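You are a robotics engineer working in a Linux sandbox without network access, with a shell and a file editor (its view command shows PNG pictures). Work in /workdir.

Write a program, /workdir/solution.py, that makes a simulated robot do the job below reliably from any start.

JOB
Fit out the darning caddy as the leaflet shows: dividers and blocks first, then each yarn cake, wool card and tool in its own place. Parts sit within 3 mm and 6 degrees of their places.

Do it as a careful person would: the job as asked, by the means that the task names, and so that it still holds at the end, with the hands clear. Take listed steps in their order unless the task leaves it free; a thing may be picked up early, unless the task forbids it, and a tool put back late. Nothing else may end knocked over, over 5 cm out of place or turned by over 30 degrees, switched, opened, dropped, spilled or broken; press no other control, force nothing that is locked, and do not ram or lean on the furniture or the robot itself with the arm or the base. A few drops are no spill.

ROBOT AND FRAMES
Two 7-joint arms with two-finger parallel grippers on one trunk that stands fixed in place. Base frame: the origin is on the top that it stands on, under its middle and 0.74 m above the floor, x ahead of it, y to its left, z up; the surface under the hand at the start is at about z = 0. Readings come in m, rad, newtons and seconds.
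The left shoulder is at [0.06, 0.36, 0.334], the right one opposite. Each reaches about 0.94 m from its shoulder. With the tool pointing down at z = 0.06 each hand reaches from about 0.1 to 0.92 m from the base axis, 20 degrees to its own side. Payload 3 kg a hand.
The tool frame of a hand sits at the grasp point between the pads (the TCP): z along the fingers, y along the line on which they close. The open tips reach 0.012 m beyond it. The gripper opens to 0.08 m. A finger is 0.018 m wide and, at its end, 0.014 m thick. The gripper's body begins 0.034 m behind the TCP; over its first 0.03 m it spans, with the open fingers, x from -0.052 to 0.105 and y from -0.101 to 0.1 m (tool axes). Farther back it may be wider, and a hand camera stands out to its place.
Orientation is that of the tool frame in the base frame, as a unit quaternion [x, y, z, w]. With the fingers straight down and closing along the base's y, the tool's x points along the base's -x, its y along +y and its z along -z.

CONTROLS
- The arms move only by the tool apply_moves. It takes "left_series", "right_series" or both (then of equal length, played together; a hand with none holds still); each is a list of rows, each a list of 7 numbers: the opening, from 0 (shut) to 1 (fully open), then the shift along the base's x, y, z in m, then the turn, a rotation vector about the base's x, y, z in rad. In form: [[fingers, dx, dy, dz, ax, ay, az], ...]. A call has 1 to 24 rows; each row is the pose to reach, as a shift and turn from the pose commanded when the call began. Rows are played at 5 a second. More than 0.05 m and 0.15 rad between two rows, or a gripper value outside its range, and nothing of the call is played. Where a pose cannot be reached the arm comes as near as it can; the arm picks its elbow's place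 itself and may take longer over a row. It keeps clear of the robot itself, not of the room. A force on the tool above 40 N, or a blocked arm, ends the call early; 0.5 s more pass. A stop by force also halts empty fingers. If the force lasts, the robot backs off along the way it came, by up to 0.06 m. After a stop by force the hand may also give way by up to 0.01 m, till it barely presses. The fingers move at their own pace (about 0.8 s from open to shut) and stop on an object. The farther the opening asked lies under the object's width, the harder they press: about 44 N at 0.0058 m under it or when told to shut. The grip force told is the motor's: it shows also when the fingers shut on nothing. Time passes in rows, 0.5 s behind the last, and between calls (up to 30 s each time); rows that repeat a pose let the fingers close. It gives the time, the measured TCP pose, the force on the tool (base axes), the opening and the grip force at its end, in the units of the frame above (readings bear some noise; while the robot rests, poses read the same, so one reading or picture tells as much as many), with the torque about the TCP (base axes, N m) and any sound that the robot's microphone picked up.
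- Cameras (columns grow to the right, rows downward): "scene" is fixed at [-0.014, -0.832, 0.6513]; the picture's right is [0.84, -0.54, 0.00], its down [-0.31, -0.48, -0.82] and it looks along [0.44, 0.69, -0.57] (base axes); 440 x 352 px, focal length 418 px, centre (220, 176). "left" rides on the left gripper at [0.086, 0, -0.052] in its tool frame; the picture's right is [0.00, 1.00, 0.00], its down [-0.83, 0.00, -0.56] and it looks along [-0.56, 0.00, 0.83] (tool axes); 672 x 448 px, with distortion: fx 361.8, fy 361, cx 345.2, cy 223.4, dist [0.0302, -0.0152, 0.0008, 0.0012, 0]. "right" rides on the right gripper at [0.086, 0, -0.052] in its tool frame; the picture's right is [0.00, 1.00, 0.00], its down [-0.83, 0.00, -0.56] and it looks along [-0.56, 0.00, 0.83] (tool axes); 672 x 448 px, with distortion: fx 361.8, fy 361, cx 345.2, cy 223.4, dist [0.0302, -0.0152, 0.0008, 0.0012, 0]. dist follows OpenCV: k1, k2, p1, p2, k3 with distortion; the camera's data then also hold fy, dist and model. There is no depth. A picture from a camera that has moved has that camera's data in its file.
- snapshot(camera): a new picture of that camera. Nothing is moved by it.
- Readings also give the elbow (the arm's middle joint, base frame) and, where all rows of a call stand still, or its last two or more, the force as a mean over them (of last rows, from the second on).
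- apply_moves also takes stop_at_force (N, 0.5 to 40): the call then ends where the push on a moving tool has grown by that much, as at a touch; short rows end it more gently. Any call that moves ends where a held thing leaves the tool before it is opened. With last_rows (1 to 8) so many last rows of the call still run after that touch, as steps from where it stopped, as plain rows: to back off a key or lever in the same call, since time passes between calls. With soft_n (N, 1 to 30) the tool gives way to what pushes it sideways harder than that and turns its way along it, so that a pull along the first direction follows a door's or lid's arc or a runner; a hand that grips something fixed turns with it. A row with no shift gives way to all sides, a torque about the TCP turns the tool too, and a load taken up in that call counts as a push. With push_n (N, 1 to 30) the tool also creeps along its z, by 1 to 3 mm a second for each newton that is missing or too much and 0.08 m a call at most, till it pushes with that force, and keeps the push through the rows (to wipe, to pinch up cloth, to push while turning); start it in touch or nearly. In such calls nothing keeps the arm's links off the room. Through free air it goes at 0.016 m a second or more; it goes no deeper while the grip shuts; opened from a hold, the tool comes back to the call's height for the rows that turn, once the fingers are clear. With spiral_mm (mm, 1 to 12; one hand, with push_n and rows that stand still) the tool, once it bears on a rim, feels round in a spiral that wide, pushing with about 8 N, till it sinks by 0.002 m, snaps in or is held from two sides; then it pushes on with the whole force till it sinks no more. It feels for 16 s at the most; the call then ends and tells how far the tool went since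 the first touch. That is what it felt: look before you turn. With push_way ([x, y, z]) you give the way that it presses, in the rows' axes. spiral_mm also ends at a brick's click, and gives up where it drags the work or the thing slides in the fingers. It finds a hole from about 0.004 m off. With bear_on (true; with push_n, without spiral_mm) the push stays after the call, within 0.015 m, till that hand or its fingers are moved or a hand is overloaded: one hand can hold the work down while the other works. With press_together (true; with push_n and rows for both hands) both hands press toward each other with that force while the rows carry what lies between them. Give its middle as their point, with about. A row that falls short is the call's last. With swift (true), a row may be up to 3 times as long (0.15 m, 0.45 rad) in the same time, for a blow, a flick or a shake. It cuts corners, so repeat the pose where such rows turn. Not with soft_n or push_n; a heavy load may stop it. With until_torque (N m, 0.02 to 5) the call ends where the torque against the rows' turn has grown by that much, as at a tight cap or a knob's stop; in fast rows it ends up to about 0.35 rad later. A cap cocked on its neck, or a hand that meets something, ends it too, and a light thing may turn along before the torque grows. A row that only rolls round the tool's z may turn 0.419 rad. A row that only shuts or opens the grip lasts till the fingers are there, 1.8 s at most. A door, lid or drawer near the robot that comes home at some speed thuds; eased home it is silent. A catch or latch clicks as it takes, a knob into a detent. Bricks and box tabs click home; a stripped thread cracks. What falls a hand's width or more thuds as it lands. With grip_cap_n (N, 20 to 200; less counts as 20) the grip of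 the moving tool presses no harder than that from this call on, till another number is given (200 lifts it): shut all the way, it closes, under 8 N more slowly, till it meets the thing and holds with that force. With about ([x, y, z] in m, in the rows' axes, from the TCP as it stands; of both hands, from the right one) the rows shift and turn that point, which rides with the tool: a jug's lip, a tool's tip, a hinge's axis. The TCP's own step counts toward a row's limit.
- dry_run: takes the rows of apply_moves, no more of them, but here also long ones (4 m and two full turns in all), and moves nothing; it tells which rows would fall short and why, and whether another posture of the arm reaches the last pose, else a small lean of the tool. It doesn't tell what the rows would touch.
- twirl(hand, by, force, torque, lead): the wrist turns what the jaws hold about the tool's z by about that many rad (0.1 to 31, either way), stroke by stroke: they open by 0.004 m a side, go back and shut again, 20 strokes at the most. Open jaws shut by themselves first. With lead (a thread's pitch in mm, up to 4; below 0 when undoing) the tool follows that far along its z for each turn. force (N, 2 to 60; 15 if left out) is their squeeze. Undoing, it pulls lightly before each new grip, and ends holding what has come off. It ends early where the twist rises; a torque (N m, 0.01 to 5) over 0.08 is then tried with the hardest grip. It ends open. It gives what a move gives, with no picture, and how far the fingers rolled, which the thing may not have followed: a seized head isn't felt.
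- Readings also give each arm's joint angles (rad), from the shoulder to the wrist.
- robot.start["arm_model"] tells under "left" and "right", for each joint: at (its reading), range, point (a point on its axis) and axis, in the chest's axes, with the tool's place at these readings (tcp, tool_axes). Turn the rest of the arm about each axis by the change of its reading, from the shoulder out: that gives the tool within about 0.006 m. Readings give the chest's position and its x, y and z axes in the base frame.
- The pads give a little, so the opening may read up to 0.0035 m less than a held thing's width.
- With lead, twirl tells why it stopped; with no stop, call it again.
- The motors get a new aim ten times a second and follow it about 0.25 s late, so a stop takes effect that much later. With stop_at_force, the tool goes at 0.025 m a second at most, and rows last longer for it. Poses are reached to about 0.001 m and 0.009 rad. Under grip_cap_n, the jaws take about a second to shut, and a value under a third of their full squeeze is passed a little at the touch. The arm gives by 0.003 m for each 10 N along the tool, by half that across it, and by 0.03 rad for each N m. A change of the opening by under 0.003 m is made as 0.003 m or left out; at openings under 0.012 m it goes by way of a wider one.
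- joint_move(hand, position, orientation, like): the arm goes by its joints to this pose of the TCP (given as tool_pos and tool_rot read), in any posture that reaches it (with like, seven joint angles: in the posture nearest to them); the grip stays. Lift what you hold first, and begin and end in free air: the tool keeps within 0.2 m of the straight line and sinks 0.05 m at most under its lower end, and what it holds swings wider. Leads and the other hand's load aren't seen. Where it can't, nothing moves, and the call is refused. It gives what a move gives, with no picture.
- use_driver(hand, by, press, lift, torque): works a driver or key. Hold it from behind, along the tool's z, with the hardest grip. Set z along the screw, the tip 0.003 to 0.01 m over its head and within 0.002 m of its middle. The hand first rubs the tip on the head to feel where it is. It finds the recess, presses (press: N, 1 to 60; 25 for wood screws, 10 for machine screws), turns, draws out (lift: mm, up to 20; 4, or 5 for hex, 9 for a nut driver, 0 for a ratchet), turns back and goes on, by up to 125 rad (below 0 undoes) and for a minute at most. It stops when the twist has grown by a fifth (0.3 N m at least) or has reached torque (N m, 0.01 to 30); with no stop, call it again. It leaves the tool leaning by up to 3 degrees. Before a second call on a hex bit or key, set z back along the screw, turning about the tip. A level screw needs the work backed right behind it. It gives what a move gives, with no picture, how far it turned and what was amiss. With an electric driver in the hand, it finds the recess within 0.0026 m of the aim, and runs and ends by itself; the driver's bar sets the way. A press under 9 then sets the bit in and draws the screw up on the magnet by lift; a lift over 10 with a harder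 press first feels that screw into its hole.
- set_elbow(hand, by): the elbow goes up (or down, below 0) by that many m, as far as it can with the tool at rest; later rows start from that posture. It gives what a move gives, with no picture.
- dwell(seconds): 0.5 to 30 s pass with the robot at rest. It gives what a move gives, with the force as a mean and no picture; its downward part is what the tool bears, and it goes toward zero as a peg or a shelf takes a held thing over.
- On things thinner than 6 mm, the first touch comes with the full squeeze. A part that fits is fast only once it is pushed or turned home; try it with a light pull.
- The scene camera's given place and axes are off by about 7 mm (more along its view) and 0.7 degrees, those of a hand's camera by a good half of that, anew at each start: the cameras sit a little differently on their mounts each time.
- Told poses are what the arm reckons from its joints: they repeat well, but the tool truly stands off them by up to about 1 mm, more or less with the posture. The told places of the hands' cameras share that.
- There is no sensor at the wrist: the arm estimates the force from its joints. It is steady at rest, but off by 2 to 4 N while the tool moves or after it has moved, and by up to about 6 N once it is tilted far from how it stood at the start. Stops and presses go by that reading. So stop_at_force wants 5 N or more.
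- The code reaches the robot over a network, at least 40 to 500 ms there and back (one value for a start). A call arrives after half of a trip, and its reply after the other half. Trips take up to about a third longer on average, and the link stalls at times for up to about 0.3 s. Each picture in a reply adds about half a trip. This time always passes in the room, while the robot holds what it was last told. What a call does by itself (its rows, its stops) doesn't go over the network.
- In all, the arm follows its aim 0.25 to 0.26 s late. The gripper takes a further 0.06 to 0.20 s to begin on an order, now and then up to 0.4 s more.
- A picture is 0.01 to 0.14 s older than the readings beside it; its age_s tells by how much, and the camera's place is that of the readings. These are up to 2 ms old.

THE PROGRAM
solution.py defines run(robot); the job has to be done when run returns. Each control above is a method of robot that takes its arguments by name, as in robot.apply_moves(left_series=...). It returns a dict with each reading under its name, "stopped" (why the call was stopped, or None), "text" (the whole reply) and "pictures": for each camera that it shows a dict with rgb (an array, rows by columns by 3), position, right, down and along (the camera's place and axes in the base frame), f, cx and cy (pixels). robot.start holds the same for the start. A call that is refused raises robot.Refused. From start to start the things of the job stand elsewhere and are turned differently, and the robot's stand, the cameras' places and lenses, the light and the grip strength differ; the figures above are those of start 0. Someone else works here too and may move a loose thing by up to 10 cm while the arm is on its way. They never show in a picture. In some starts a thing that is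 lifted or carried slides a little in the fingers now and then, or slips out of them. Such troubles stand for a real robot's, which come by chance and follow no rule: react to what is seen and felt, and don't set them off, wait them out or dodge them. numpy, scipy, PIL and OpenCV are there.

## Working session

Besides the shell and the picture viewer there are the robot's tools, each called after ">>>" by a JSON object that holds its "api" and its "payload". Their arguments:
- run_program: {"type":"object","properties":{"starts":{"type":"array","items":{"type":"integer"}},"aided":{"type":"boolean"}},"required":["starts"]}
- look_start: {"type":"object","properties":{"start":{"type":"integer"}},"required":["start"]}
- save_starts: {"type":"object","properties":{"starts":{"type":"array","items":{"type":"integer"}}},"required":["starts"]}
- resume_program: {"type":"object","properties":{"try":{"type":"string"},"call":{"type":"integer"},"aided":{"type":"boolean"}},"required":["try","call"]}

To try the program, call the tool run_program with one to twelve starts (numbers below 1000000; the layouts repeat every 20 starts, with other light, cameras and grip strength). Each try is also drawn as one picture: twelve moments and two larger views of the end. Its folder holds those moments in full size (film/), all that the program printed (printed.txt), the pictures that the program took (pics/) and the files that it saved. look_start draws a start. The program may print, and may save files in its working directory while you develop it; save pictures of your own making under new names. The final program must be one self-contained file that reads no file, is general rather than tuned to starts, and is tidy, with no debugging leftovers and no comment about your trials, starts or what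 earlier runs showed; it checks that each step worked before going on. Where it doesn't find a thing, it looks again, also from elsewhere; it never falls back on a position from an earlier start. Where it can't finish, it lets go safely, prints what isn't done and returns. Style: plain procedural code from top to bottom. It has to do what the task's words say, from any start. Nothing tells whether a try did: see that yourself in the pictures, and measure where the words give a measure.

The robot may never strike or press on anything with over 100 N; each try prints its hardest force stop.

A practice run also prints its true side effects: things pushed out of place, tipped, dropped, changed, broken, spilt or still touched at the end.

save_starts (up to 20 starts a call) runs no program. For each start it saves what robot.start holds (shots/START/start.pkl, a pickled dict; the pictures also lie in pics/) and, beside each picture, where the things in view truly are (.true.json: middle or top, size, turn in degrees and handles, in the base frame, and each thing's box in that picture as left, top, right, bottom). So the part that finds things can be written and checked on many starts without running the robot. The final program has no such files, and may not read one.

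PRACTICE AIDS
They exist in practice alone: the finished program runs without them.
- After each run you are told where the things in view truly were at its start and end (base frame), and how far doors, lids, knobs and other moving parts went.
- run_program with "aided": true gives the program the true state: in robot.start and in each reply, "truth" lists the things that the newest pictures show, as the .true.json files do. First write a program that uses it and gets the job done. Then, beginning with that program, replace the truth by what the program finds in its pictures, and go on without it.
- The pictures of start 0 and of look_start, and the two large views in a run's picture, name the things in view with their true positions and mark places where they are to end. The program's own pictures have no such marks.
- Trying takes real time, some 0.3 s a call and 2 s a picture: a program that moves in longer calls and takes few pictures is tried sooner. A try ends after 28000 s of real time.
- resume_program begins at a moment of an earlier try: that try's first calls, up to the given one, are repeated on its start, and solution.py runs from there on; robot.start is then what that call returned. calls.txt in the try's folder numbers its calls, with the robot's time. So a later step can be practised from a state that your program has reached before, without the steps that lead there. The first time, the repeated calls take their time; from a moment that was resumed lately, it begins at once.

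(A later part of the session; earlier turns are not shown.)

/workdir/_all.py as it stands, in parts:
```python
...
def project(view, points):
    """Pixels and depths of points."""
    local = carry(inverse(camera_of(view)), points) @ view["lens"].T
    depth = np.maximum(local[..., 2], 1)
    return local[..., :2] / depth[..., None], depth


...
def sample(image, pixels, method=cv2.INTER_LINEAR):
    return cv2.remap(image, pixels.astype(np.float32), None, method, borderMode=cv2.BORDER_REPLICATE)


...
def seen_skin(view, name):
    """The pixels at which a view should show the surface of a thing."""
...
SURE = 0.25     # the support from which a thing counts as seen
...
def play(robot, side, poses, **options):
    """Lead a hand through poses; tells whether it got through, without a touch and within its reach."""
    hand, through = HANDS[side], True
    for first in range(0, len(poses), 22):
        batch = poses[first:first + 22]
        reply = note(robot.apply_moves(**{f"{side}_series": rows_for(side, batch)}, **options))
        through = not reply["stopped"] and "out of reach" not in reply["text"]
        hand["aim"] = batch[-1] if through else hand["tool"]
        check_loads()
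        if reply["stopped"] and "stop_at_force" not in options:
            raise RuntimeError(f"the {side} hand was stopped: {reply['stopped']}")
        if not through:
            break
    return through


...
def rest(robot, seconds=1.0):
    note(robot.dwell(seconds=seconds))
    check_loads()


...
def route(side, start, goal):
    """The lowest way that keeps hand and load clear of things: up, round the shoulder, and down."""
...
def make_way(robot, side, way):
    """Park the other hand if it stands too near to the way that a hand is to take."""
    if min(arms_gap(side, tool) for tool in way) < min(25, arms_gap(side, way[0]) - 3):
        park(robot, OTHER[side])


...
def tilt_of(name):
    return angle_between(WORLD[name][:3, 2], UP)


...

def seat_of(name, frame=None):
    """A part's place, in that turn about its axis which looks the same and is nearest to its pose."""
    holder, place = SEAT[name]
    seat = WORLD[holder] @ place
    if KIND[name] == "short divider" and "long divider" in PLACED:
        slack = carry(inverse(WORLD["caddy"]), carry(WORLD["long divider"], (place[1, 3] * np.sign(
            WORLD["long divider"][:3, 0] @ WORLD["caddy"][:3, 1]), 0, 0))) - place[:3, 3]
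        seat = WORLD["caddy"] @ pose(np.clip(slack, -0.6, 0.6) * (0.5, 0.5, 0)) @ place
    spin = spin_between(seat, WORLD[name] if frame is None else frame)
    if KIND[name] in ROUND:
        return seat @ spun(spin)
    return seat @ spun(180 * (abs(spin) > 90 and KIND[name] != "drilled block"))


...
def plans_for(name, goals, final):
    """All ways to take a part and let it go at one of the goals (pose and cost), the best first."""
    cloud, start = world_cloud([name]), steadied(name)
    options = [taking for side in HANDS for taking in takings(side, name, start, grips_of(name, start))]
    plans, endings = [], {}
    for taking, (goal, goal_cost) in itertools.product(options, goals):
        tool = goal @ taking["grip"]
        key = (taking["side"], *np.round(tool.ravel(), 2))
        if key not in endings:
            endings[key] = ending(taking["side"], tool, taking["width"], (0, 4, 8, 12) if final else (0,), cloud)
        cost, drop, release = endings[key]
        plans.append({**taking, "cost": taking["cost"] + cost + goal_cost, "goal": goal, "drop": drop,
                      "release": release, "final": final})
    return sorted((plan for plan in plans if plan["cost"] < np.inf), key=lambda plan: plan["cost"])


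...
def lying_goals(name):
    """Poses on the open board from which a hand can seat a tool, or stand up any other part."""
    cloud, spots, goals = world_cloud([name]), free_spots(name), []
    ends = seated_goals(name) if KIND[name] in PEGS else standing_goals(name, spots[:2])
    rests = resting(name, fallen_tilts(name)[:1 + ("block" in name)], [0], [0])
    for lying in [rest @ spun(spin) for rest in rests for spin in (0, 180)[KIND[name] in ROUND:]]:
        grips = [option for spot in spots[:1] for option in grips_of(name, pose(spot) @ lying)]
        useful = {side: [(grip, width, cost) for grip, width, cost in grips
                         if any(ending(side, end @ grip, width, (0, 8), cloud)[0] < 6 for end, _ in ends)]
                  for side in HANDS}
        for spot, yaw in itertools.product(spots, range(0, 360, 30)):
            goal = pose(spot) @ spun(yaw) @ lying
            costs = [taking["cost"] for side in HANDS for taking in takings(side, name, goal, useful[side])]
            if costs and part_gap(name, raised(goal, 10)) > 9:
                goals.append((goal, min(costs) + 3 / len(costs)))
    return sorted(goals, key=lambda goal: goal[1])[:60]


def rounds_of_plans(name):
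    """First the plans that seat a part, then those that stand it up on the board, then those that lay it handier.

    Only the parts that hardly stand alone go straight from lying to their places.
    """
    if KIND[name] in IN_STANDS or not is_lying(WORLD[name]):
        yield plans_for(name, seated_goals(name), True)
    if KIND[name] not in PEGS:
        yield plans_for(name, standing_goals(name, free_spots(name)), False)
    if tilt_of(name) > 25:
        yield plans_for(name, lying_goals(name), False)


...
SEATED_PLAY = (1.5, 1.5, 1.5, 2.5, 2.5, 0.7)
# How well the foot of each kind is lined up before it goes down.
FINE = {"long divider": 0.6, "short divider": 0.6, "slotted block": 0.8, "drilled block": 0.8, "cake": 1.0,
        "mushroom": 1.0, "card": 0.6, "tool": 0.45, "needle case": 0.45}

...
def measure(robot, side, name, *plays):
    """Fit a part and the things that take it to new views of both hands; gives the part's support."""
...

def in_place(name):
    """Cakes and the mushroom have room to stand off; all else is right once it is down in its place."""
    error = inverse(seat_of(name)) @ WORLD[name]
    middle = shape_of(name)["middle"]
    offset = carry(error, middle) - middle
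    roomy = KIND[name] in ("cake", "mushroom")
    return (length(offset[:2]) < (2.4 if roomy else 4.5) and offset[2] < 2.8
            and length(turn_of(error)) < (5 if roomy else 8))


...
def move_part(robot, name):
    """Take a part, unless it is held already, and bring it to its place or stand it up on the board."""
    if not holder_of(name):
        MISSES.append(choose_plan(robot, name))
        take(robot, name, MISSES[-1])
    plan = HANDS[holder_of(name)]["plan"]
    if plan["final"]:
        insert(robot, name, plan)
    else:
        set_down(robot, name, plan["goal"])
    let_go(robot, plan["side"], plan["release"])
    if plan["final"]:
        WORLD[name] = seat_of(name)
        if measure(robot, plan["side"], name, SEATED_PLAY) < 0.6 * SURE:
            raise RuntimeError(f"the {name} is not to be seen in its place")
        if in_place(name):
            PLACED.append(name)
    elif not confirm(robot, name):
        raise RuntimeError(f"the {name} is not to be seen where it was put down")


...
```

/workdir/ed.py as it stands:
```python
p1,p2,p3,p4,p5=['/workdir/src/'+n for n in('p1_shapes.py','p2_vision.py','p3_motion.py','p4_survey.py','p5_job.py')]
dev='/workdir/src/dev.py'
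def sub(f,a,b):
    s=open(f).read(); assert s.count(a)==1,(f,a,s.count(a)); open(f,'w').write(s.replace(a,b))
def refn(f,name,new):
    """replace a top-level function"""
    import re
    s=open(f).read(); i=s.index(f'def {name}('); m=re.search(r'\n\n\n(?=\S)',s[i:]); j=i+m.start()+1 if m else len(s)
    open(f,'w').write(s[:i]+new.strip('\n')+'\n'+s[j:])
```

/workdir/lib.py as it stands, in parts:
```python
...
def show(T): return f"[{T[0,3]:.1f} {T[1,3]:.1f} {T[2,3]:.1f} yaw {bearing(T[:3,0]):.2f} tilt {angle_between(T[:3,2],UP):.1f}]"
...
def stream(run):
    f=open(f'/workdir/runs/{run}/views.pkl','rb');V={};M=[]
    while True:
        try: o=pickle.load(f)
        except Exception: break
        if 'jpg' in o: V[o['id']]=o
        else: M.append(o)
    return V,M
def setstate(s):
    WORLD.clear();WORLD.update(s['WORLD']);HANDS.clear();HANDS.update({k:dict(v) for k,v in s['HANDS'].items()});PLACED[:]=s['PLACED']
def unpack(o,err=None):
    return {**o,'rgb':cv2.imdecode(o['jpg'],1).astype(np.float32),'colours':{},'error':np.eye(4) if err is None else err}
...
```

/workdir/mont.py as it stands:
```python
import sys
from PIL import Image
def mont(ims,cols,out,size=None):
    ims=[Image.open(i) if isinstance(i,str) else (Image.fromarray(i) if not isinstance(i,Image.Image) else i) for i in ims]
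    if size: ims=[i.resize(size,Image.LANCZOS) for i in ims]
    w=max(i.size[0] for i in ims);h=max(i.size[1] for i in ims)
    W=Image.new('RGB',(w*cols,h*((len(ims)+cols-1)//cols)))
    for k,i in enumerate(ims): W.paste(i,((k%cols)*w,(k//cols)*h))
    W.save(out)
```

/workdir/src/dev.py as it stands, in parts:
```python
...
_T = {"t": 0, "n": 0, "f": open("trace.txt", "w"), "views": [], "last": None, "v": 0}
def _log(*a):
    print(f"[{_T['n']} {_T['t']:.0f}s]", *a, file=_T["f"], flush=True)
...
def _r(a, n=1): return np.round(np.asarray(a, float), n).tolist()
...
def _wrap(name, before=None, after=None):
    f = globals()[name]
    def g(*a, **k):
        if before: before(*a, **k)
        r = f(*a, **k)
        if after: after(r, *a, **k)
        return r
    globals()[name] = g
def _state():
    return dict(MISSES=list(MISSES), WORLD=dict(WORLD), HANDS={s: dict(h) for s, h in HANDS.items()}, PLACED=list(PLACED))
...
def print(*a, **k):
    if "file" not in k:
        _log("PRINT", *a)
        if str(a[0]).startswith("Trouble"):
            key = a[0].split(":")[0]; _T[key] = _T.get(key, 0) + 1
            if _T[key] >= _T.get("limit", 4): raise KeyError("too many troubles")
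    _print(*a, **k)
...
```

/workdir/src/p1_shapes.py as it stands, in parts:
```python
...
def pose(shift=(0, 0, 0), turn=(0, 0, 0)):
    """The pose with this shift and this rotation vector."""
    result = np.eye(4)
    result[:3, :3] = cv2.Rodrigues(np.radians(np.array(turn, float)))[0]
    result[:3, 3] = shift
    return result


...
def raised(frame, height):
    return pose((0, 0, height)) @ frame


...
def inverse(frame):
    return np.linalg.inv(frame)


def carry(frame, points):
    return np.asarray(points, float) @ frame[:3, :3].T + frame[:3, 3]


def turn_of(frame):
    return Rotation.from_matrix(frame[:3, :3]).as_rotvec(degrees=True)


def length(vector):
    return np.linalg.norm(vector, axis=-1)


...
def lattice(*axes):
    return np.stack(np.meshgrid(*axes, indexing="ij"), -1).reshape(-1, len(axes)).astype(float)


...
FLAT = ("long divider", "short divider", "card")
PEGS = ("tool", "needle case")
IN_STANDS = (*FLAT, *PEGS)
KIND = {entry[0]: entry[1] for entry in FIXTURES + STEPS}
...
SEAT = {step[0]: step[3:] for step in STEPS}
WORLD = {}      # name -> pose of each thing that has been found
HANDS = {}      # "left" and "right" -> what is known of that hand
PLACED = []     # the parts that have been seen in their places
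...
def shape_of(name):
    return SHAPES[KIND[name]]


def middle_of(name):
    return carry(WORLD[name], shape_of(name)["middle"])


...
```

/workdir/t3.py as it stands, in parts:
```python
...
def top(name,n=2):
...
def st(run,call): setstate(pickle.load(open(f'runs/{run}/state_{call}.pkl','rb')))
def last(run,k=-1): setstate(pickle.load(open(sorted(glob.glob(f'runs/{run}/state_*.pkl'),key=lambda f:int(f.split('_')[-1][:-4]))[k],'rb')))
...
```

```bash
cd /workdir; cat > fin.py <<'E'
"""top-down rectified crops of the finished caddy, from the last views of runs"""
import sys
from lib import *
ims=[]
for run in sys.argv[1:]:
    V,M=stream(run); setstate(M[-1] if isinstance(M,list) else M[max(M)])
    ids=sorted(V) if isinstance(V,dict) else range(len(V))
    best=None
    for i in list(ids)[-4:]:
        v=unpack(V[i]); n=sum(len(seen_skin(v,p)) for p in SEAT if 'card' in p or 'cake' in p)
        if best is None or n>best[0]: best=(n,v)
    v=best[1]
    g=lattice(np.arange(100,-100,-0.7),np.arange(120,-120,-0.7),[55]); px=project(v,carry(WORLD['caddy'],g))[0].reshape(286,343,2)
    im=sample(v['rgb'],px).clip(0,255); im=(255*(im/max(im.max(),1))**0.7).astype(np.uint8).copy()
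    cv2.putText(im,run,(4,14),0,0.5,(255,255,255),1); ims.append(im)
while len(ims)%4: ims.append(ims[0]*0)
cv2.imwrite('v/a.png',np.vstack([np.hstack(ims[i:i+4]) for i in range(0,len(ims),4)])[...,::-1])
E
sed -n 1,40p lib.py | cut -c1-200; python3 fin.py 024_start{63,74,59,15,16,18,24,27}
```

```text
import glob,pickle,time,sys
_src=''.join(open(f).read() for f in sorted(glob.glob('/workdir/src/p[0-9]_*.py')))
open('/workdir/_all.py','w').write(_src)
exec(compile(_src,'/workdir/_all.py','exec'))
from mont import mont
np.set_printoptions(precision=2,suppress=True,linewidth=200)
def tool_from(r,s):
    T=pose(1000*np.array(r[s+'_tool_pos']));T[:3,:3]=Rotation.from_quat(r[s+'_tool_rot']).as_matrix();return T
def init_hands(start):
    WORLD.clear();PLACED.clear()
    for s in('left','right'):
        T=tool_from(start,s)
        HANDS[s]=dict(tool=pose((0,0,2000)),opening=80,holds=None,fix=np.eye(4),gains=np.ones(3),mount=inverse(T)@told_camera(start['pictures'][s]))
def draw(view,names,zoom=None,size=(672,448),pad=15):
    pts=[(n,seen_edges(view,n)) for n in names if n in WORLD];pts=[s['pixels'] for n,s in pts if s]
    im=np.clip(view['rgb'],0,255).astype(np.uint8)
    lo=np.zeros(2,int);hi=np.array(im.shape[1::-1])
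    if zoom:
        z=[seen_edges(view,n) for n in zoom if n in WORLD];z=[s['pixels'] for s in z if s]
        if z:
            z=np.vstack(z);c=(z.min(0)+z.max(0))/2;h=np.ptp(z,axis=0)/2+pad;h=np.array(size)*max(h/size);h=h/max(1,max(2*h/hi))
            c=np.clip(c,h,hi-h);lo=np.maximum(c-h,0).astype(int);hi=(c+h).astype(int)
    c=im[lo[1]:hi[1],lo[0]:hi[0]];k=np.array(size)/c.shape[1::-1]
    im=cv2.resize(c,size,interpolation=cv2.INTER_CUBIC)
    for p in pts:
        for a in (p-lo+0.5)*k-0.5:
            cv2.circle(im,(int(round(a[0])),int(round(a[1]))),1 if k[0]>2.5 else 0,(0,255,0),-1)
    return im[::-1,::-1].copy()
def show(T): return f"[{T[0,3]:.1f} {T[1,3]:.1f} {T[2,3]:.1f} yaw {bearing(T[:3,0]):.2f} tilt {angle_between(T[:3,2],UP):.1f}]"
def load(f):
    L=pickle.load(open(f,'rb'));init_hands(L[-1][2]);W,H,E=pickle.load(open('/workdir/keep.pkl','rb'))[f]
    WORLD.update(W);HANDS.update(H)
    V=[(n,make_view(h,s['pictures'][h])) for n,h,s in L if h]
    for (n,v),e in zip(V,E): v['error']=e
    return L,V
def plane_pic(view,origin,u,w,size,res):
    """picture in the plane origin+u*col*res+w*row*res"""
    P=np.vstack([np.column_stack([np.array(u)*res,np.array(w)*res,origin]),[0,0,1]])
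    H=view['lens']@inverse(camera_of(view))[:3]@P
    return np.clip(cv2.warpPerspective(view['rgb'],H,size,flags=cv2.INTER_CUBIC|cv2.WARP_INVERSE_MAP),0,255).astype(np.uint8)
```

View /workdir/v/a.png

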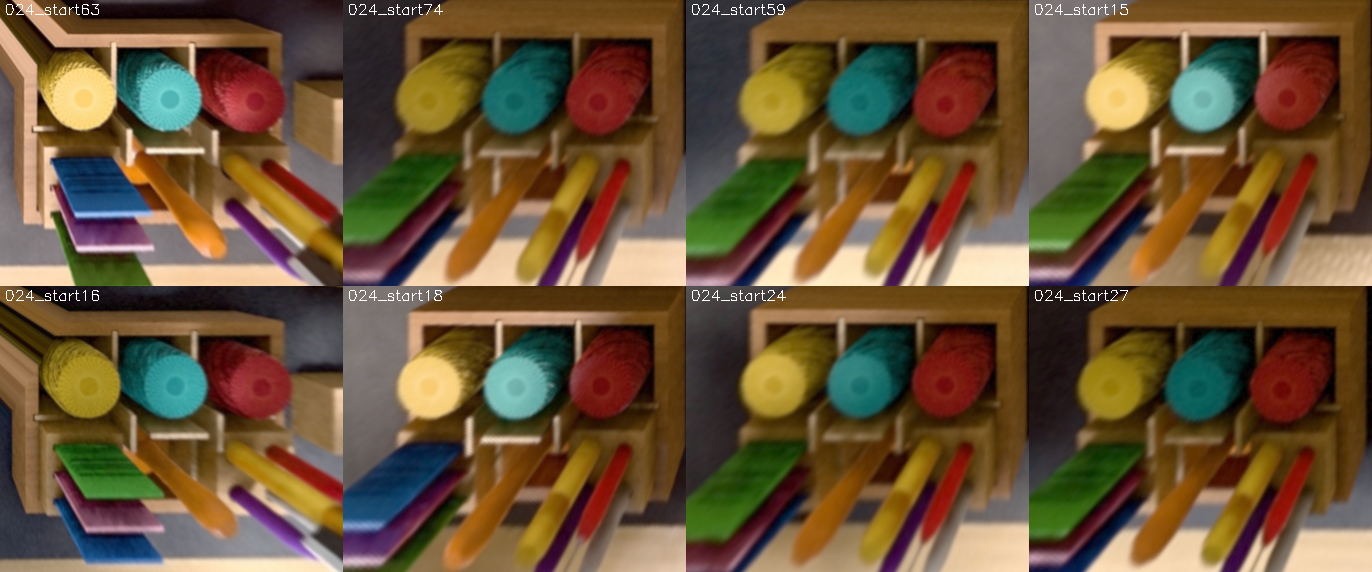

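```bash
cd /workdir; cat > t8.py <<'E'
from t3 import *
for r in (63,74,18,15,59):
    last(f'024_start{r}'); print(r,show(WORLD['slotted block']),show(WORLD['caddy']))
st('024_start59',460); print([ (n,(inverse(WORLD['slotted block'])@WORLD[n])[:3,3].round(1)) for n in PLACED if 'card' in n]); top('pink card')
E
python3 t8.py | cut -c1-200; grep -n "still left short" runs/024_start24/trace.txt; cat sv.py
```

```text
63 [324.5 129.5 18.3 yaw -178.99 tilt 0.3] [356.3 69.5 10.4 yaw 0.18 tilt 0.2]
74 [273.8 80.2 15.4 yaw -0.23 tilt 0.4] [304.8 19.7 7.2 yaw -0.02 tilt 0.1]
18 [321.7 -20.9 17.2 yaw 179.47 tilt 0.2] [354.2 -81.0 9.3 yaw -0.09 tilt 0.2]
15 [322.3 28.6 18.5 yaw 0.12 tilt 0.5] [354.6 -31.5 10.4 yaw -0.04 tilt 0.2]
59 [271.6 29.4 17.6 yaw 0.51 tilt 0.6] [303.5 -31.4 9.9 yaw 0.06 tilt 0.4]
[('green card', array([14.7, -2.6, 24.4]))]
pink card [421.6 -218.9 12.6 yaw 90.22 tilt 1.3] round 0 0 0.3
pink card [421.6 -218.9 12.6 yaw 90.22 tilt 1.3] round 1 2228 4.2
   right 0.1 3 27.0 17.0 0 [ 0.  0. 64.] 0 [388.  21.  77.  24.   0.   0.] [469.  33.  73.  12.   0.   0.] [453.2 -104.7 9.0 yaw 90.00 tilt 0.0]
   left 1.0 3 27.0 17.0 0 [ 0.  0. 64.] 0 [683. -58.  77.  13.  -0.   0.] [415. -10.  73.  -5.   0.   0.] [468.7 285.3 9.0 yaw 120.00 tilt 0.0]
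41:[98 204s]   still left short divider False [302.3 310.5 13.8 yaw 89.9 tilt 0.1] v24 s=0.39
46:[133 273s]   still left short divider True [301.7 309.0 12.8 yaw 90.0 tilt 0.0] v33 s=0.89
from lib import *
run=sys.argv[1];V,M=stream(run);out=[]
for a in sys.argv[2:]:
    m,vs=at_mark(V,M,int(a));name=m['tag'].split(' ',1)[1]
    out+=[draw(v,[name,SEAT[name][0]],[name],size=(420,300),pad=40) for v in vs]
mont(out,4,'v/a.png',(420,300))
```

```bash
cd /workdir; python3 - <<'E'
from ed import *
sub(p1,'''PEGS = ("tool", "needle case")
IN_STANDS = (*FLAT, *PEGS)''','''SLIM = ("card", "tool", "needle case")
IN_STANDS = ("long divider", "short divider", *SLIM)''')
sub(p5,'''from which a hand can seat a tool, or stand up any other part."""''','''from which a hand can seat a slim part, or stand up any other."""''')
sub(p5,'''if KIND[name] in PEGS else standing_goals''','''if KIND[name] in SLIM else standing_goals''')
sub(p5,'''    if KIND[name] not in PEGS:''','''    if KIND[name] not in SLIM:''')
sub(p5,'''(0, 4, 8, 12) if final''','''(0, 4, 8, 12, 14) if final''')
sub(p5,'''def seat_of(name, frame=None):
    """A part's place, in that turn about its axis which looks the same and is nearest to its pose."""
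    holder, place = SEAT[name]
    seat = WORLD[holder] @ place
    if KIND[name] == "short divider" and "long divider" in PLACED:
        slack = carry(inverse(WORLD["caddy"]), carry(WORLD["long divider"], (place[1, 3] * np.sign(
            WORLD["long divider"][:3, 0] @ WORLD["caddy"][:3, 1]), 0, 0))) - place[:3, 3]
        seat = WORLD["caddy"] @ pose(np.clip(slack, -0.6, 0.6) * (0.5, 0.5, 0)) @ place
    spin''','''def place_of(name):
    """A part's pose as the leaflet has it. A short divider goes a little way along with the long one's notch."""
    holder, place = SEAT[name]
    if KIND[name] == "short divider" and "long divider" in PLACED:
        slack = carry(inverse(WORLD["caddy"]) @ WORLD["long divider"], (place[1, 3], 0, 0)) - place[:3, 3]
        place = pose(np.clip(slack, -0.6, 0.6) * (0.5, 0.5, 0)) @ place
    return WORLD[holder] @ place


def seat_of(name, frame=None):
    """A part's place, in that turn about its axis which looks the same and is nearest to its pose."""
    seat = place_of(name)
    spin''')
sub(p5,'''        WORLD[name] = seat_of(name)
        if measure(robot, plan["side"], name, SEATED_PLAY) < 0.6 * SURE:
            raise RuntimeError(f"the {name} is not to be seen in its place")
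        if in_place(name):
            PLACED.append(name)
''','''        check_place(robot, plan["side"], name)
''')
refn(p5,'in_place','''def check_place(robot, side, name):
    """Look at a part that has been let go, and count it as done if it sits as it should."""
    WORLD[name] = place_of(name)
    if measure(robot, side, name, SEATED_PLAY) < 0.6 * SURE:
        raise RuntimeError(f"the {name} is not to be seen in its place")
    error, middle = inverse(seat_of(name)) @ WORLD[name], shape_of(name)["middle"]
    offset = carry(error, middle) - middle
    if np.all(np.less((length(offset[:2]), offset[2], length(turn_of(error))), LEEWAY[KIND[name]])):
        PLACED.append(name)
        if KIND[name] in SLIM:
            WORLD[name] = place_of(name)
''')
sub(p5,'''"drilled block": 0.8, "cake": 1.0,
        "mushroom": 1.0, "card": 0.6, "tool": 0.45, "needle case": 0.45}''','''"drilled block": 0.8, "cake": 0.8,
        "mushroom": 0.8, "card": 0.6, "tool": 0.45, "needle case": 0.45}
# How far a part may seem to sit aside, too high and askew. Only cakes and the mushroom have room to stand off;
# all else is right once it is down in its place.
LEEWAY = {**dict.fromkeys(FINE, (4.5, 2.8, 8)), **dict.fromkeys(SLIM, (6, 4.5, 10)),
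          "cake": (2.1, 2.8, 5), "mushroom": (2.1, 2.8, 5)}''')
sub(p3,'''        if reply["stopped"] and "stop_at_force" not in options:
            raise''','''        if reply["stopped"] and "stop_at_force" not in options:
            rest(robot)
            raise''')
E
cat > drop.py <<'E'

def _truth_near(name):
    ts = [t for t in _T.get("truth", []) if isinstance(t, dict) and KIND[name].split()[-1] in t["name"].replace("hook", "tool").replace("pick", "tool")]
    if not ts or name not in WORLD: return ""
    t = min(ts, key=lambda t: length(1000 * np.array(t["centre"]) - middle_of(name)))
    return f"truth d={_r(1000 * np.array(t['centre']) - middle_of(name), 0)} tilt {t['tilt']}"
_T["truth_near"] = _truth_near
_T["limit"] = 5
_D = {"done": set(), "rng": None}
_insert = insert
def insert(robot, name, plan):
    if _D["rng"] is None: _D["rng"] = np.random.default_rng(int(abs(HANDS["left"]["fix"][0, 3]) * 1e4))
    rng = _D["rng"]
    if name not in _D["done"] and rng.random() < _T.get("share", {}).get(KIND[name], 0):
        side = plan["side"]; hand = HANDS[side]
        way = route(side, hand["aim"], raised(seat_of(name, plan["goal"]), 52) @ inverse(hand["grasp"]))
        make_way(robot, side, way)
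        u = rng.random()
        k = 0 if u < 0.5 else int(rng.integers(1, 5)) if u < 0.85 else int(rng.integers(4, max(5, len(way) - 4)))
        _D["done"].add(name); _log("NOTE drop at row", k, "of", len(way), _r(way[k][:3, 3], 0))
        if k: play(robot, side, way[:k])
        hand["fingers"] = min(80, hand["width"] + 8); hand["holds"] = None
        play(robot, side, [hand["aim"]] * 2 + way[k:k + 2]); rest(robot); hand["fingers"] = 0
        raise RuntimeError(f"the {name} was dropped for a test")
    _D["done"].add(name)
    _insert(robot, name, plan)
E
python3 - <<'E'
from ed import *
s=open(dev).read()
s=s.split('\n_wrap("look_again"')[0] if '_wrap("look_again"' in s else s
s+='''
def _note(tag): return lambda r, robot, name: (_log("NOTE", tag, name, r, _r(middle_of(name), 0) if r else "", f"tilt {tilt_of(name):.0f}" if r else "", _T.get("truth_near", lambda n: "")(name)), _pk.dump(_state(), open(f"state_{_T['n']}.pkl", "wb")))
_wrap("look_again", after=_note("again")); _wrap("confirm", after=_note("confirm"))
'''
open(dev,'w').write(s)
E
tail -12 src/dev.py | cut -c1-150
echo '_T["share"] = {"card": 0.55, "tool": 0.45, "needle case": 0.5, "mushroom": 0.5, "cake": 0.15}' > late.py; cat build.py; python3 build.py drop.py late.py
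```

```text
        _run(_Robot(robot))
    except Exception:
        _log(_tb.format_exc()); _print(_tb.format_exc()[-300:])
    _mark("end"); _log("END cpu", round(_time.process_time()), "MB", __import__("resource").getrusage(0).ru_maxrss // 1024)

def _truth_near(name):
    ts = [t for t in _T.get("truth", []) if isinstance(t, dict) and KIND[name].split()[-1] in t["name"].replace("hook", "tool").replace("pick", "tool"
    if not ts or name not in WORLD: return ""
    t = min(ts, key=lambda t: length(1000 * np.array(t["centre"]) - middle_of(name)))
    return f"truth d={_r(1000 * np.array(t['centre']) - middle_of(name), 0)} tilt {t['tilt']}"
def _note(tag): return lambda r, robot, name: (_log("NOTE", tag, name, r, _r(middle_of(name), 0) if r else "", f"tilt {tilt_of(name):.0f}" if r else "
_wrap("look_again", after=_note("again")); _wrap("confirm", after=_note("confirm"))
import glob,sys,base64,zlib
src=''.join(open(f).read() for f in sorted(glob.glob('/workdir/src/p[0-9]_*.py')))
if len(sys.argv)<2 or sys.argv[1]!='final':
    src+=open('/workdir/src/dev.py').read()
    for extra in sys.argv[1:]:
        if extra.endswith('.pkl'):
            b=base64.b64encode(zlib.compress(open(extra,'rb').read())).decode()
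            src+=f"""
import base64 as _b, zlib as _z
def survey(robot):
    s = _pk.loads(_z.decompress(_b.b64decode("{b}")))
    WORLD.update(s["WORLD"]); HANDS.update(s["HANDS"]); PLACED[:] = s["PLACED"]
_RI = _Robot.__init__
def _init(s, r):
    _RI(s, r); s.start = dict(r.dwell(seconds=0.5)); s.start["pictures"] = dict.fromkeys(OTHER, dict(position=[0,0,0], right=[1,0,0], down=[0,1,0], along=[0,0,1]))
    _T["n"] = {int(extra.split('_')[-1][:-4])+1}
_Robot.__init__ = _init
_fp = fit_part
def fit_part(robot, name): return name in PLACED or _fp(robot, name)
"""
        else: src+=open(extra).read()
compile(src,'solution.py','exec')
open('/workdir/solution.py','w').write(src);print(len(src.split('\n')),'lines')
2028 lines
```

>>> {"api": "run_program", "payload": {"starts": [0,1,2,4,9,10,11,13], "aided": true}}

```text
start 0: the program ran to its end; ended at 2157 s after 993 calls; force stops 0; side effects: none; picture: runs/025_start0/film.png
truly, at the start (base frame, m): long divider middle [0.378, 0.21, 0.039], turned -90.0 degrees; short divider middle [0.34, 0.21, 0.038], turned -90.0 degrees; short divider middle [0.302, 0.21, 0.038], turned -90.0 degrees; yarn cake middle [0.524, 0.213, 0.033], turned 123.0 degrees; yarn cake middle [0.533, 0.333, 0.033], turned 70.0 degrees; yarn cake middle [0.509, 0.042, 0.033], turned -94.0 degrees; slotted block middle [0.5, -0.03, 0.031], turned -90.0 degrees; drilled block middle [0.505, -0.155, 0.031], turned -134.0 degrees; small darning mushroom middle [0.372, -0.526, 0.051], turned 39.0 degrees; darning wool card middle [0.473, -0.401, 0.044], turned -90.0 degrees; darning wool card middle [0.473, -0.269, 0.044], turned -90.0 degrees; darning wool card middle [0.473, -0.335, 0.044], turned -90.0 degrees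; short loom pick middle [0.345, -0.386, 0.058], turned -90.0 degrees; short crochet hook middle [0.345, -0.254, 0.058], turned -90.0 degrees; latch hook middle [0.345, -0.342, 0.058], turned -90.0 degrees; needle case middle [0.345, -0.298, 0.05], turned -90.0 degrees
truly, at the end (base frame, m): long divider middle [0.355, -0.079, 0.043], turned -90.0 degrees; short divider middle [0.355, -0.109, 0.042], turned 180.0 degrees; short divider middle [0.355, -0.05, 0.042], turned 0.0 degrees; yarn cake middle [0.387, -0.02, 0.041], turned 40.0 degrees; yarn cake middle [0.387, -0.079, 0.041], turned -51.0 degrees; yarn cake middle [0.387, -0.141, 0.041], turned -26.0 degrees; slotted block middle [0.323, -0.019, 0.039], turned -90.0 degrees; drilled block middle [0.323, -0.141, 0.039], turned -90.0 degrees; small darning mushroom middle [0.322, -0.08, 0.059], turned 32.0 degrees; darning wool card middle [0.305, -0.021, 0.08], turned -94.0 degrees; darning wool card middle [0.325, -0.02, 0.072], turned -90.0 degrees; darning wool card middle [0.343, -0.019, 0.072], turned -90.0 degrees; short loom pick middle [0.337, -0.154, 0.08], turned -90.0 degrees; short crochet hook middle [0.309, -0.128, 0.08], turned -89.0 degrees; latch hook middle [0.309, -0.154, 0.08], turned -92.0 degrees; needle case middle [0.345, -0.298, 0.05], turned -90.0 degrees
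Trouble with the red cake: the red cake was dropped for a test.
Trouble with the blue card: the blue card was dropped for a test.
Trouble with the crochet hook: the crochet hook was dropped for a test.
Trouble with the crochet hook: the fingers met something on their way to the crochet hook.
Trouble with the needle case: the needle case was dropped for a test.
Trouble with the needle case: the left hand cannot get to where it is needed.
Trouble with the needle case: the left hand cannot get to where it is needed.
Trouble with the needle case: the left hand cannot get to where it is needed.
ble with the {name}: {error}.")
    ~~~~~^^^^^^^^^^^^^^^^^^^^^^^^^^^^^^^^^^^^^^
  File "solution.py", line 1984, in print
    if _T[key] >= _T.get("limit", 4): raise KeyError("too many troubles")
                                      ^^^^^^^^^^^^^^^^^^^^^^^^^^^^^^^^^^^
KeyError: 'too many troubles'

start 1: the program ran to its end; ended at 1530 s after 777 calls; force stops 0; side effects: none; picture: runs/025_start1/film.png
truly, at the start (base frame, m): long divider middle [0.328, 0.26, 0.039], turned -90.0 degrees; short divider middle [0.29, 0.26, 0.038], turned -90.0 degrees; short divider middle [0.252, 0.26, 0.038], turned -90.0 degrees; yarn cake middle [0.433, 0.214, 0.033], turned 90.0 degrees; yarn cake middle [0.38, 0.375, 0.033], turned -131.0 degrees; yarn cake middle [0.425, 0.15, 0.033], turned -90.0 degrees; slotted block middle [0.445, 0.063, 0.031], turned 41.0 degrees; drilled block middle [0.454, -0.123, 0.031], turned -171.0 degrees; small darning mushroom middle [0.393, -0.427, 0.051], turned 132.0 degrees; darning wool card middle [0.423, -0.351, 0.044], turned -90.0 degrees; darning wool card middle [0.423, -0.219, 0.044], turned -90.0 degrees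; darning wool card middle [0.423, -0.285, 0.044], turned -90.0 degrees; short loom pick middle [0.295, -0.336, 0.058], turned -90.0 degrees; short crochet hook middle [0.295, -0.204, 0.058], turned -90.0 degrees; latch hook middle [0.295, -0.292, 0.058], turned -90.0 degrees; needle case middle [0.295, -0.248, 0.05], turned -90.0 degrees
truly, at the end (base frame, m): long divider middle [0.305, -0.03, 0.043], turned -90.0 degrees; short divider middle [0.305, -0.06, 0.042], turned 0.0 degrees; short divider middle [0.305, 0.0, 0.042], turned 0.0 degrees; yarn cake middle [0.337, 0.03, 0.041], turned 6.0 degrees; yarn cake middle [0.336, -0.03, 0.041], turned 102.0 degrees; yarn cake middle [0.337, -0.09, 0.041], turned -53.0 degrees; slotted block middle [0.274, 0.031, 0.039], turned 90.0 degrees; drilled block middle [0.273, -0.09, 0.039], turned -90.0 degrees; small darning mushroom middle [0.274, -0.029, 0.059], turned -85.0 degrees; darning wool card middle [0.254, 0.03, 0.072], turned -90.0 degrees; darning wool card middle [0.272, 0.031, 0.072], turned -90.0 degrees; darning wool card middle [0.292, 0.031, 0.072], turned -90.0 degrees; short loom pick middle [0.295, -0.336, 0.058], turned -90.0 degrees; short crochet hook middle [0.295, -0.204, 0.058], turned -90.0 degrees; latch hook middle [0.295, -0.293, 0.058], turned -90.0 degrees; needle case middle [0.295, -0.248, 0.05], turned -90.0 degrees
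Trouble with the long divider: the long divider slipped out of the fingers.
Trouble with the left short divider: the left short divider is not where it was.
Trouble with the latch hook: the latch hook was dropped for a test.
Trouble with the latch hook: the left hand cannot get to where it is needed.
Trouble with the latch hook: the left hand cannot get to where it is needed.
Trouble with the latch hook: the left hand cannot get to where it is needed.
ble with the {name}: {error}.")
    ~~~~~^^^^^^^^^^^^^^^^^^^^^^^^^^^^^^^^^^^^^^
  File "solution.py", line 1984, in print
    if _T[key] >= _T.get("limit", 4): raise KeyError("too many troubles")
                                      ^^^^^^^^^^^^^^^^^^^^^^^^^^^^^^^^^^^
KeyError: 'too many troubles'

start 2: the program ran to its end; ended at 1840 s after 1022 calls; force stops 0; side effects: none; picture: runs/025_start2/film.png
truly, at the start (base frame, m): long divider middle [0.328, 0.26, 0.039], turned -90.0 degrees; short divider middle [0.29, 0.26, 0.038], turned -90.0 degrees; yarn cake middle [0.484, 0.305, 0.033], turned 158.0 degrees; yarn cake middle [0.49, 0.381, 0.033], turned -18.0 degrees; yarn cake middle [0.41, 0.143, 0.033], turned -112.0 degrees; slotted block middle [0.422, 0.056, 0.031], turned -83.0 degrees; drilled block middle [0.452, -0.127, 0.031], turned -144.0 degrees; small darning mushroom middle [0.382, -0.438, 0.051], turned 100.0 degrees; darning wool card middle [0.423, -0.351, 0.044], turned -90.0 degrees; darning wool card middle [0.423, -0.219, 0.044], turned -90.0 degrees; darning wool card middle [0.423, -0.285, 0.044], turned -90.0 degrees; short loom pick middle [0.295, -0.336, 0.058], turned -90.0 degrees; short crochet hook middle [0.295, -0.204, 0.058], turned -90.0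 degrees; latch hook middle [0.295, -0.292, 0.058], turned -90.0 degrees; needle case middle [0.295, -0.248, 0.05], turned -90.0 degrees; caddy leaflet middle [0.632, -0.001, 0.133], turned -90.0 degrees
truly, at the end (base frame, m): long divider middle [0.305, -0.03, 0.043], turned -90.0 degrees; short divider middle [0.304, 0.0, 0.042], turned 180.0 degrees; short divider middle [0.304, -0.059, 0.042], turned 0.0 degrees; yarn cake middle [0.337, 0.03, 0.041], turned 71.0 degrees; yarn cake middle [0.336, -0.03, 0.041], turned -145.0 degrees; yarn cake middle [0.336, -0.091, 0.041], turned -72.0 degrees; slotted block middle [0.273, 0.031, 0.039], turned -90.0 degrees; drilled block middle [0.273, -0.089, 0.039], turned -90.0 degrees; small darning mushroom middle [0.272, -0.03, 0.059], turned -110.0 degrees; darning wool card middle [0.254, 0.032, 0.072], turned -90.0 degrees; darning wool card middle [0.275, 0.031, 0.072], turned -90.0 degrees; darning wool card middle [0.294, 0.031, 0.072], turned -90.0 degrees; short loom pick middle [0.288, -0.102, 0.08], turned -90.0 degrees; short crochet hook middle [0.259, -0.075, 0.08], turned -91.0 degrees; latch hook middle [0.259, -0.102, 0.08], turned -91.0 degrees; needle case middle [0.287, -0.076, 0.072], turned -86.0 degrees
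Trouble with the green card: the green card was dropped for a test.
Trouble with the pink card: the pink card was dropped for a test.
Trouble with the pink card: the left hand cannot get to where it is needed.
Trouble with the blue card: the blue card was dropped for a test.
Trouble with the crochet hook: the crochet hook was dropped for a test.
Trouble with the crochet hook: the left hand cannot get to where it is needed.
Trouble with the needle case: the needle case was dropped for a test.
All parts are in their places.

start 4: the program ran to its end; ended at 1501 s after 863 calls; force stops 0; side effects: none; picture: runs/025_start4/film.png
truly, at the start (base frame, m): long divider middle [0.378, 0.31, 0.039], turned -90.0 degrees; short divider middle [0.34, 0.31, 0.038], turned -90.0 degrees; short divider middle [0.302, 0.31, 0.038], turned -90.0 degrees; yarn cake middle [0.509, 0.271, 0.033], turned -16.0 degrees; yarn cake middle [0.418, 0.454, 0.033], turned -9.0 degrees; yarn cake middle [0.492, -0.087, 0.033], turned -153.0 degrees; slotted block middle [0.5, 0.07, 0.031], turned -90.0 degrees; drilled block middle [0.471, -0.008, 0.031], turned -179.0 degrees; small darning mushroom middle [0.345, -0.412, 0.051], turned 167.0 degrees; darning wool card middle [0.473, -0.301, 0.044], turned -90.0 degrees; darning wool card middle [0.473, -0.169, 0.044], turned -90.0 degrees; darning wool card middle [0.473, -0.235, 0.044], turned -90.0 degrees; short loom pick middle [0.345, -0.286, 0.058], turned -90.0 degrees; short crochet hook middle [0.345, -0.154, 0.058], turned -90.0 degrees; latch hook middle [0.345, -0.242, 0.058], turned -90.0 degrees; needle case middle [0.345, -0.198, 0.05], turned -90.0 degrees
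truly, at the end (base frame, m): long divider middle [0.355, 0.02, 0.043], turned -90.0 degrees; short divider middle [0.355, -0.01, 0.042], turned 0.0 degrees; short divider middle [0.355, 0.05, 0.042], turned 180.0 degrees; yarn cake middle [0.387, 0.08, 0.041], turned -99.0 degrees; yarn cake middle [0.386, 0.02, 0.041], turned -121.0 degrees; yarn cake middle [0.387, -0.04, 0.041], turned -86.0 degrees; slotted block middle [0.323, 0.08, 0.039], turned -89.0 degrees; drilled block middle [0.324, -0.04, 0.039], turned -89.0 degrees; small darning mushroom middle [0.323, 0.021, 0.059], turned -21.0 degrees; darning wool card middle [0.305, 0.081, 0.072], turned -89.0 degrees; darning wool card middle [0.322, 0.08, 0.072], turned -89.0 degrees; darning wool card middle [0.341, 0.08, 0.072], turned -89.0 degrees; short loom pick middle [0.338, -0.052, 0.08], turned -90.0 degrees; short crochet hook middle [0.309, -0.027, 0.08], turned -90.0 degrees; latch hook middle [0.31, -0.053, 0.08], turned -94.0 degrees; needle case middle [0.337, -0.027, 0.072], turned -90.0 degrees
Trouble with the yellow cake: the yellow cake was dropped for a test.
Trouble with the blue card: the blue card was dropped for a test.
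Trouble with the latch hook: the latch hook was dropped for a test.
Trouble with the loom pick: the loom pick was dropped for a test.
All parts are in their places.

start 9: the program ran to its end; ended at 1494 s after 651 calls; force stops 0; side effects: none; picture: runs/025_start9/film.png
truly, at the start (base frame, m): long divider middle [0.378, 0.31, 0.039], turned -90.0 degrees; short divider middle [0.34, 0.31, 0.038], turned -90.0 degrees; short divider middle [0.302, 0.31, 0.038], turned -90.0 degrees; yarn cake middle [0.439, 0.281, 0.033], turned -146.0 degrees; yarn cake middle [0.515, 0.378, 0.033], turned -132.0 degrees; yarn cake middle [0.465, 0.19, 0.033], turned -22.0 degrees; slotted block middle [0.473, 0.111, 0.031], turned 167.0 degrees; drilled block middle [0.486, -0.015, 0.031], turned 10.0 degrees; small darning mushroom middle [0.363, -0.374, 0.051], turned 144.0 degrees; darning wool card middle [0.473, -0.301, 0.044], turned -90.0 degrees; darning wool card middle [0.473, -0.169, 0.044], turned -90.0 degrees; darning wool card middle [0.473, -0.235, 0.044], turned -90.0 degrees; short loom pick middle [0.345, -0.286, 0.058], turned -90.0 degrees; short crochet hook middle [0.345, -0.154, 0.058], turned -90.0 degrees; latch hook middle [0.345, -0.242, 0.058], turned -90.0 degrees; needle case middle [0.345, -0.198, 0.05], turned -90.0 degrees
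truly, at the end (base frame, m): long divider middle [0.355, 0.02, 0.043], turned -90.0 degrees; short divider middle [0.355, -0.01, 0.042], turned -180.0 degrees; short divider middle [0.355, 0.05, 0.042], turned -180.0 degrees; yarn cake middle [0.387, 0.079, 0.041], turned 131.0 degrees; yarn cake middle [0.386, 0.02, 0.041], turned -84.0 degrees; yarn cake middle [0.388, -0.04, 0.041], turned 8.0 degrees; slotted block middle [0.323, 0.08, 0.039], turned 90.0 degrees; drilled block middle [0.323, -0.041, 0.039], turned -90.0 degrees; small darning mushroom middle [0.323, 0.019, 0.059], turned -57.0 degrees; darning wool card middle [0.474, -0.301, 0.044], turned -90.0 degrees; darning wool card middle [0.473, -0.169, 0.044], turned -90.0 degrees; darning wool card middle [0.461, -0.08, 0.031], turned 6.0 degrees; short loom pick middle [0.345, -0.286, 0.058], turned -90.0 degrees; short crochet hook middle [0.345, -0.154, 0.058], turned -90.0 degrees; latch hook middle [0.345, -0.242, 0.058], turned -90.0 degrees; needle case middle [0.345, -0.198, 0.05], turned -90.0 degrees
Trouble with the teal cake: the teal cake was dropped for a test.
Trouble with the mushroom: the mushroom was dropped for a test.
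Trouble with the green card: the green card was dropped for a test.
Trouble with the green card: neither hand can take the green card as it lies.
Trouble with the green card: neither hand can take the green card as it lies.
Trouble with the green card: neither hand can take the green card as it lies.
ble with the {name}: {error}.")
    ~~~~~^^^^^^^^^^^^^^^^^^^^^^^^^^^^^^^^^^^^^^
  File "solution.py", line 1984, in print
    if _T[key] >= _T.get("limit", 4): raise KeyError("too many troubles")
                                      ^^^^^^^^^^^^^^^^^^^^^^^^^^^^^^^^^^^
KeyError: 'too many troubles'

start 10: the program ran to its end; ended at 1891 s after 936 calls; force stops 0; side effects: none; picture: runs/025_start10/film.png
truly, at the start (base frame, m): long divider middle [0.378, 0.36, 0.039], turned -90.0 degrees; short divider middle [0.34, 0.36, 0.038], turned -90.0 degrees; short divider middle [0.302, 0.36, 0.038], turned -90.0 degrees; yarn cake middle [0.447, 0.331, 0.033], turned 25.0 degrees; yarn cake middle [0.507, 0.475, 0.033], turned 94.0 degrees; yarn cake middle [0.476, 0.217, 0.033], turned 165.0 degrees; slotted block middle [0.494, 0.137, 0.031], turned -25.0 degrees; drilled block middle [0.512, 0.011, 0.031], turned 149.0 degrees; small darning mushroom middle [0.348, -0.369, 0.051], turned -14.0 degrees; darning wool card middle [0.473, -0.251, 0.044], turned -90.0 degrees; darning wool card middle [0.473, -0.119, 0.044], turned -90.0 degrees; darning wool card middle [0.473, -0.185, 0.044], turned -90.0 degrees; short loom pick middle [0.345, -0.236, 0.058], turned -90.0 degrees; short crochet hook middle [0.345, -0.104, 0.058], turned -90.0 degrees; latch hook middle [0.345, -0.192, 0.058], turned -90.0 degrees; needle case middle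 [0.345, -0.148, 0.05], turned -90.0 degrees
truly, at the end (base frame, m): long divider middle [0.355, 0.069, 0.043], turned -90.0 degrees; short divider middle [0.355, 0.04, 0.042], turned -180.0 degrees; short divider middle [0.355, 0.1, 0.042], turned -180.0 degrees; yarn cake middle [0.387, 0.13, 0.041], turned -65.0 degrees; yarn cake middle [0.386, 0.07, 0.041], turned 116.0 degrees; yarn cake middle [0.386, 0.011, 0.041], turned -173.0 degrees; slotted block middle [0.322, 0.13, 0.039], turned -91.0 degrees; drilled block middle [0.323, 0.01, 0.039], turned -89.0 degrees; small darning mushroom middle [0.323, 0.07, 0.059], turned 145.0 degrees; darning wool card middle [0.305, 0.131, 0.072], turned -91.0 degrees; darning wool card middle [0.322, 0.13, 0.072], turned -91.0 degrees; darning wool card middle [0.34, 0.13, 0.072], turned -91.0 degrees; short loom pick middle [0.337, -0.003, 0.08], turned -99.0 degrees; short crochet hook middle [0.309, 0.022, 0.08], turned -90.0 degrees; latch hook middle [0.309, -0.004, 0.08], turned -89.0 degrees; needle case middle [0.337, 0.023, 0.072], turned -91.0 degrees
Trouble with the mushroom: the mushroom was dropped for a test.
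Trouble with the green card: the green card was dropped for a test.
Trouble with the pink card: the pink card was dropped for a test.
Trouble with the blue card: the blue card was dropped for a test.
Trouble with the crochet hook: the crochet hook was dropped for a test.
Trouble with the loom pick: the loom pick was dropped for a test.
All parts are in their places.

start 11: the program ran to its end; ended at 1170 s after 630 calls; force stops 0; side effects: none; picture: runs/025_start11/film.png
truly, at the start (base frame, m): long divider middle [0.378, 0.36, 0.039], turned -90.0 degrees; short divider middle [0.34, 0.36, 0.038], turned -90.0 degrees; short divider middle [0.302, 0.36, 0.038], turned -90.0 degrees; yarn cake middle [0.481, 0.489, 0.033], turned -56.0 degrees; yarn cake middle [0.561, 0.387, 0.033], turned 32.0 degrees; yarn cake middle [0.533, 0.232, 0.033], turned 30.0 degrees; slotted block middle [0.526, 0.146, 0.031], turned 35.0 degrees; drilled block middle [0.527, 0.037, 0.031], turned 74.0 degrees; small darning mushroom middle [0.46, -0.37, 0.051], turned 85.0 degrees; darning wool card middle [0.473, -0.251, 0.044], turned -90.0 degrees; darning wool card middle [0.473, -0.119, 0.044], turned -90.0 degrees; darning wool card middle [0.473, -0.185, 0.044], turned -90.0 degrees; short loom pick middle [0.345, -0.236, 0.058], turned -90.0 degrees; short crochet hook middle [0.345, -0.104, 0.058], turned -90.0 degrees; latch hook middle [0.345, -0.192, 0.058], turned -90.0 degrees; needle case middle [0.345, -0.148, 0.05], turned -90.0 degrees
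truly, at the end (base frame, m): long divider middle [0.355, 0.07, 0.043], turned -90.0 degrees; short divider middle [0.355, 0.04, 0.042], turned -180.0 degrees; short divider middle [0.356, 0.1, 0.042], turned -180.0 degrees; yarn cake middle [0.386, 0.13, 0.041], turned -160.0 degrees; yarn cake middle [0.387, 0.07, 0.041], turned 63.0 degrees; yarn cake middle [0.387, 0.01, 0.041], turned 53.0 degrees; slotted block middle [0.322, 0.129, 0.039], turned 90.0 degrees; drilled block middle [0.323, 0.01, 0.039], turned -90.0 degrees; small darning mushroom middle [0.323, 0.07, 0.059], turned -150.0 degrees; darning wool card middle [0.481, -0.248, 0.047], turned -93.0 degrees; darning wool card middle [0.321, 0.129, 0.072], turned -90.0 degrees; darning wool card middle [0.343, 0.129, 0.072], turned -90.0 degrees; short loom pick middle [0.345, -0.236, 0.058], turned -90.0 degrees; short crochet hook middle [0.345, -0.104, 0.058], turned -90.0 degrees; latch hook middle [0.345, -0.192, 0.058], turned -90.0 degrees; needle case middle [0.345, -0.148, 0.05], turned -90.0 degrees
Trouble with the blue card: the right hand cannot get out of the way.
Trouble with the blue card: the blue card was dropped for a test.
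Trouble with the blue card: the blue card is not where it was.
Trouble with the blue card: neither hand can take the blue card as it lies.
ble with the {name}: {error}.")
    ~~~~~^^^^^^^^^^^^^^^^^^^^^^^^^^^^^^^^^^^^^^
  File "solution.py", line 1984, in print
    if _T[key] >= _T.get("limit", 4): raise KeyError("too many troubles")
                                      ^^^^^^^^^^^^^^^^^^^^^^^^^^^^^^^^^^^
KeyError: 'too many troubles'

start 13: the program ran to its end; ended at 1088 s after 562 calls; force stops 0; side effects: none; picture: runs/025_start13/film.png
truly, at the start (base frame, m): long divider middle [0.378, 0.31, 0.039], turned -90.0 degrees; short divider middle [0.34, 0.31, 0.038], turned -90.0 degrees; short divider middle [0.302, 0.31, 0.038], turned -90.0 degrees; yarn cake middle [0.508, 0.278, 0.033], turned 150.0 degrees; yarn cake middle [0.5, 0.384, 0.033], turned 38.0 degrees; yarn cake middle [0.494, 0.195, 0.033], turned 59.0 degrees; slotted block middle [0.488, 0.106, 0.031], turned -32.0 degrees; drilled block middle [0.509, -0.055, 0.031], turned 76.0 degrees; small darning mushroom middle [0.443, -0.42, 0.051], turned -26.0 degrees; darning wool card middle [0.473, -0.301, 0.044], turned -90.0 degrees; darning wool card middle [0.473, -0.169, 0.044], turned -90.0 degrees; darning wool card middle [0.473, -0.235, 0.044], turned -90.0 degrees; short loom pick middle [0.345, -0.286, 0.058], turned -90.0 degrees; short crochet hook middle [0.345, -0.154, 0.058], turned -90.0 degrees; latch hook middle [0.345, -0.242, 0.058], turned -90.0 degrees; needle case middle [0.345, -0.198, 0.05], turned -90.0 degrees
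truly, at the end (base frame, m): long divider middle [0.355, 0.02, 0.043], turned -90.0 degrees; short divider middle [0.355, -0.01, 0.042], turned 180.0 degrees; short divider middle [0.355, 0.05, 0.042], turned 0.0 degrees; yarn cake middle [0.386, 0.079, 0.041], turned 60.0 degrees; yarn cake middle [0.387, 0.02, 0.041], turned 75.0 degrees; yarn cake middle [0.385, -0.04, 0.041], turned 81.0 degrees; slotted block middle [0.323, 0.08, 0.039], turned -90.0 degrees; drilled block middle [0.322, -0.04, 0.039], turned -90.0 degrees; small darning mushroom middle [0.399, -0.298, 0.026], turned -128.0 degrees; darning wool card middle [0.477, -0.301, 0.044], turned -90.0 degrees; darning wool card middle [0.473, -0.169, 0.044], turned -90.0 degrees; darning wool card middle [0.477, -0.235, 0.044], turned -90.0 degrees; short loom pick middle [0.345, -0.286, 0.058], turned -90.0 degrees; short crochet hook middle [0.345, -0.154, 0.058], turned -90.0 degrees; latch hook middle [0.345, -0.242, 0.058], turned -90.0 degrees; needle case middle [0.345, -0.198, 0.05], turned -90.0 degrees
Trouble with the left short divider: the left short divider is not where it was.
Trouble with the mushroom: the mushroom was dropped for a test.
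Trouble with the mushroom: neither hand can take the mushroom as it lies.
Trouble with the mushroom: neither hand can take the mushroom as it lies.
Trouble with the mushroom: neither hand can take the mushroom as it lies.
ble with the {name}: {error}.")
    ~~~~~^^^^^^^^^^^^^^^^^^^^^^^^^^^^^^^^^^^^^^
  File "solution.py", line 1984, in print
    if _T[key] >= _T.get("limit", 4): raise KeyError("too many troubles")
                                      ^^^^^^^^^^^^^^^^^^^^^^^^^^^^^^^^^^^
KeyError: 'too many troubles'
```

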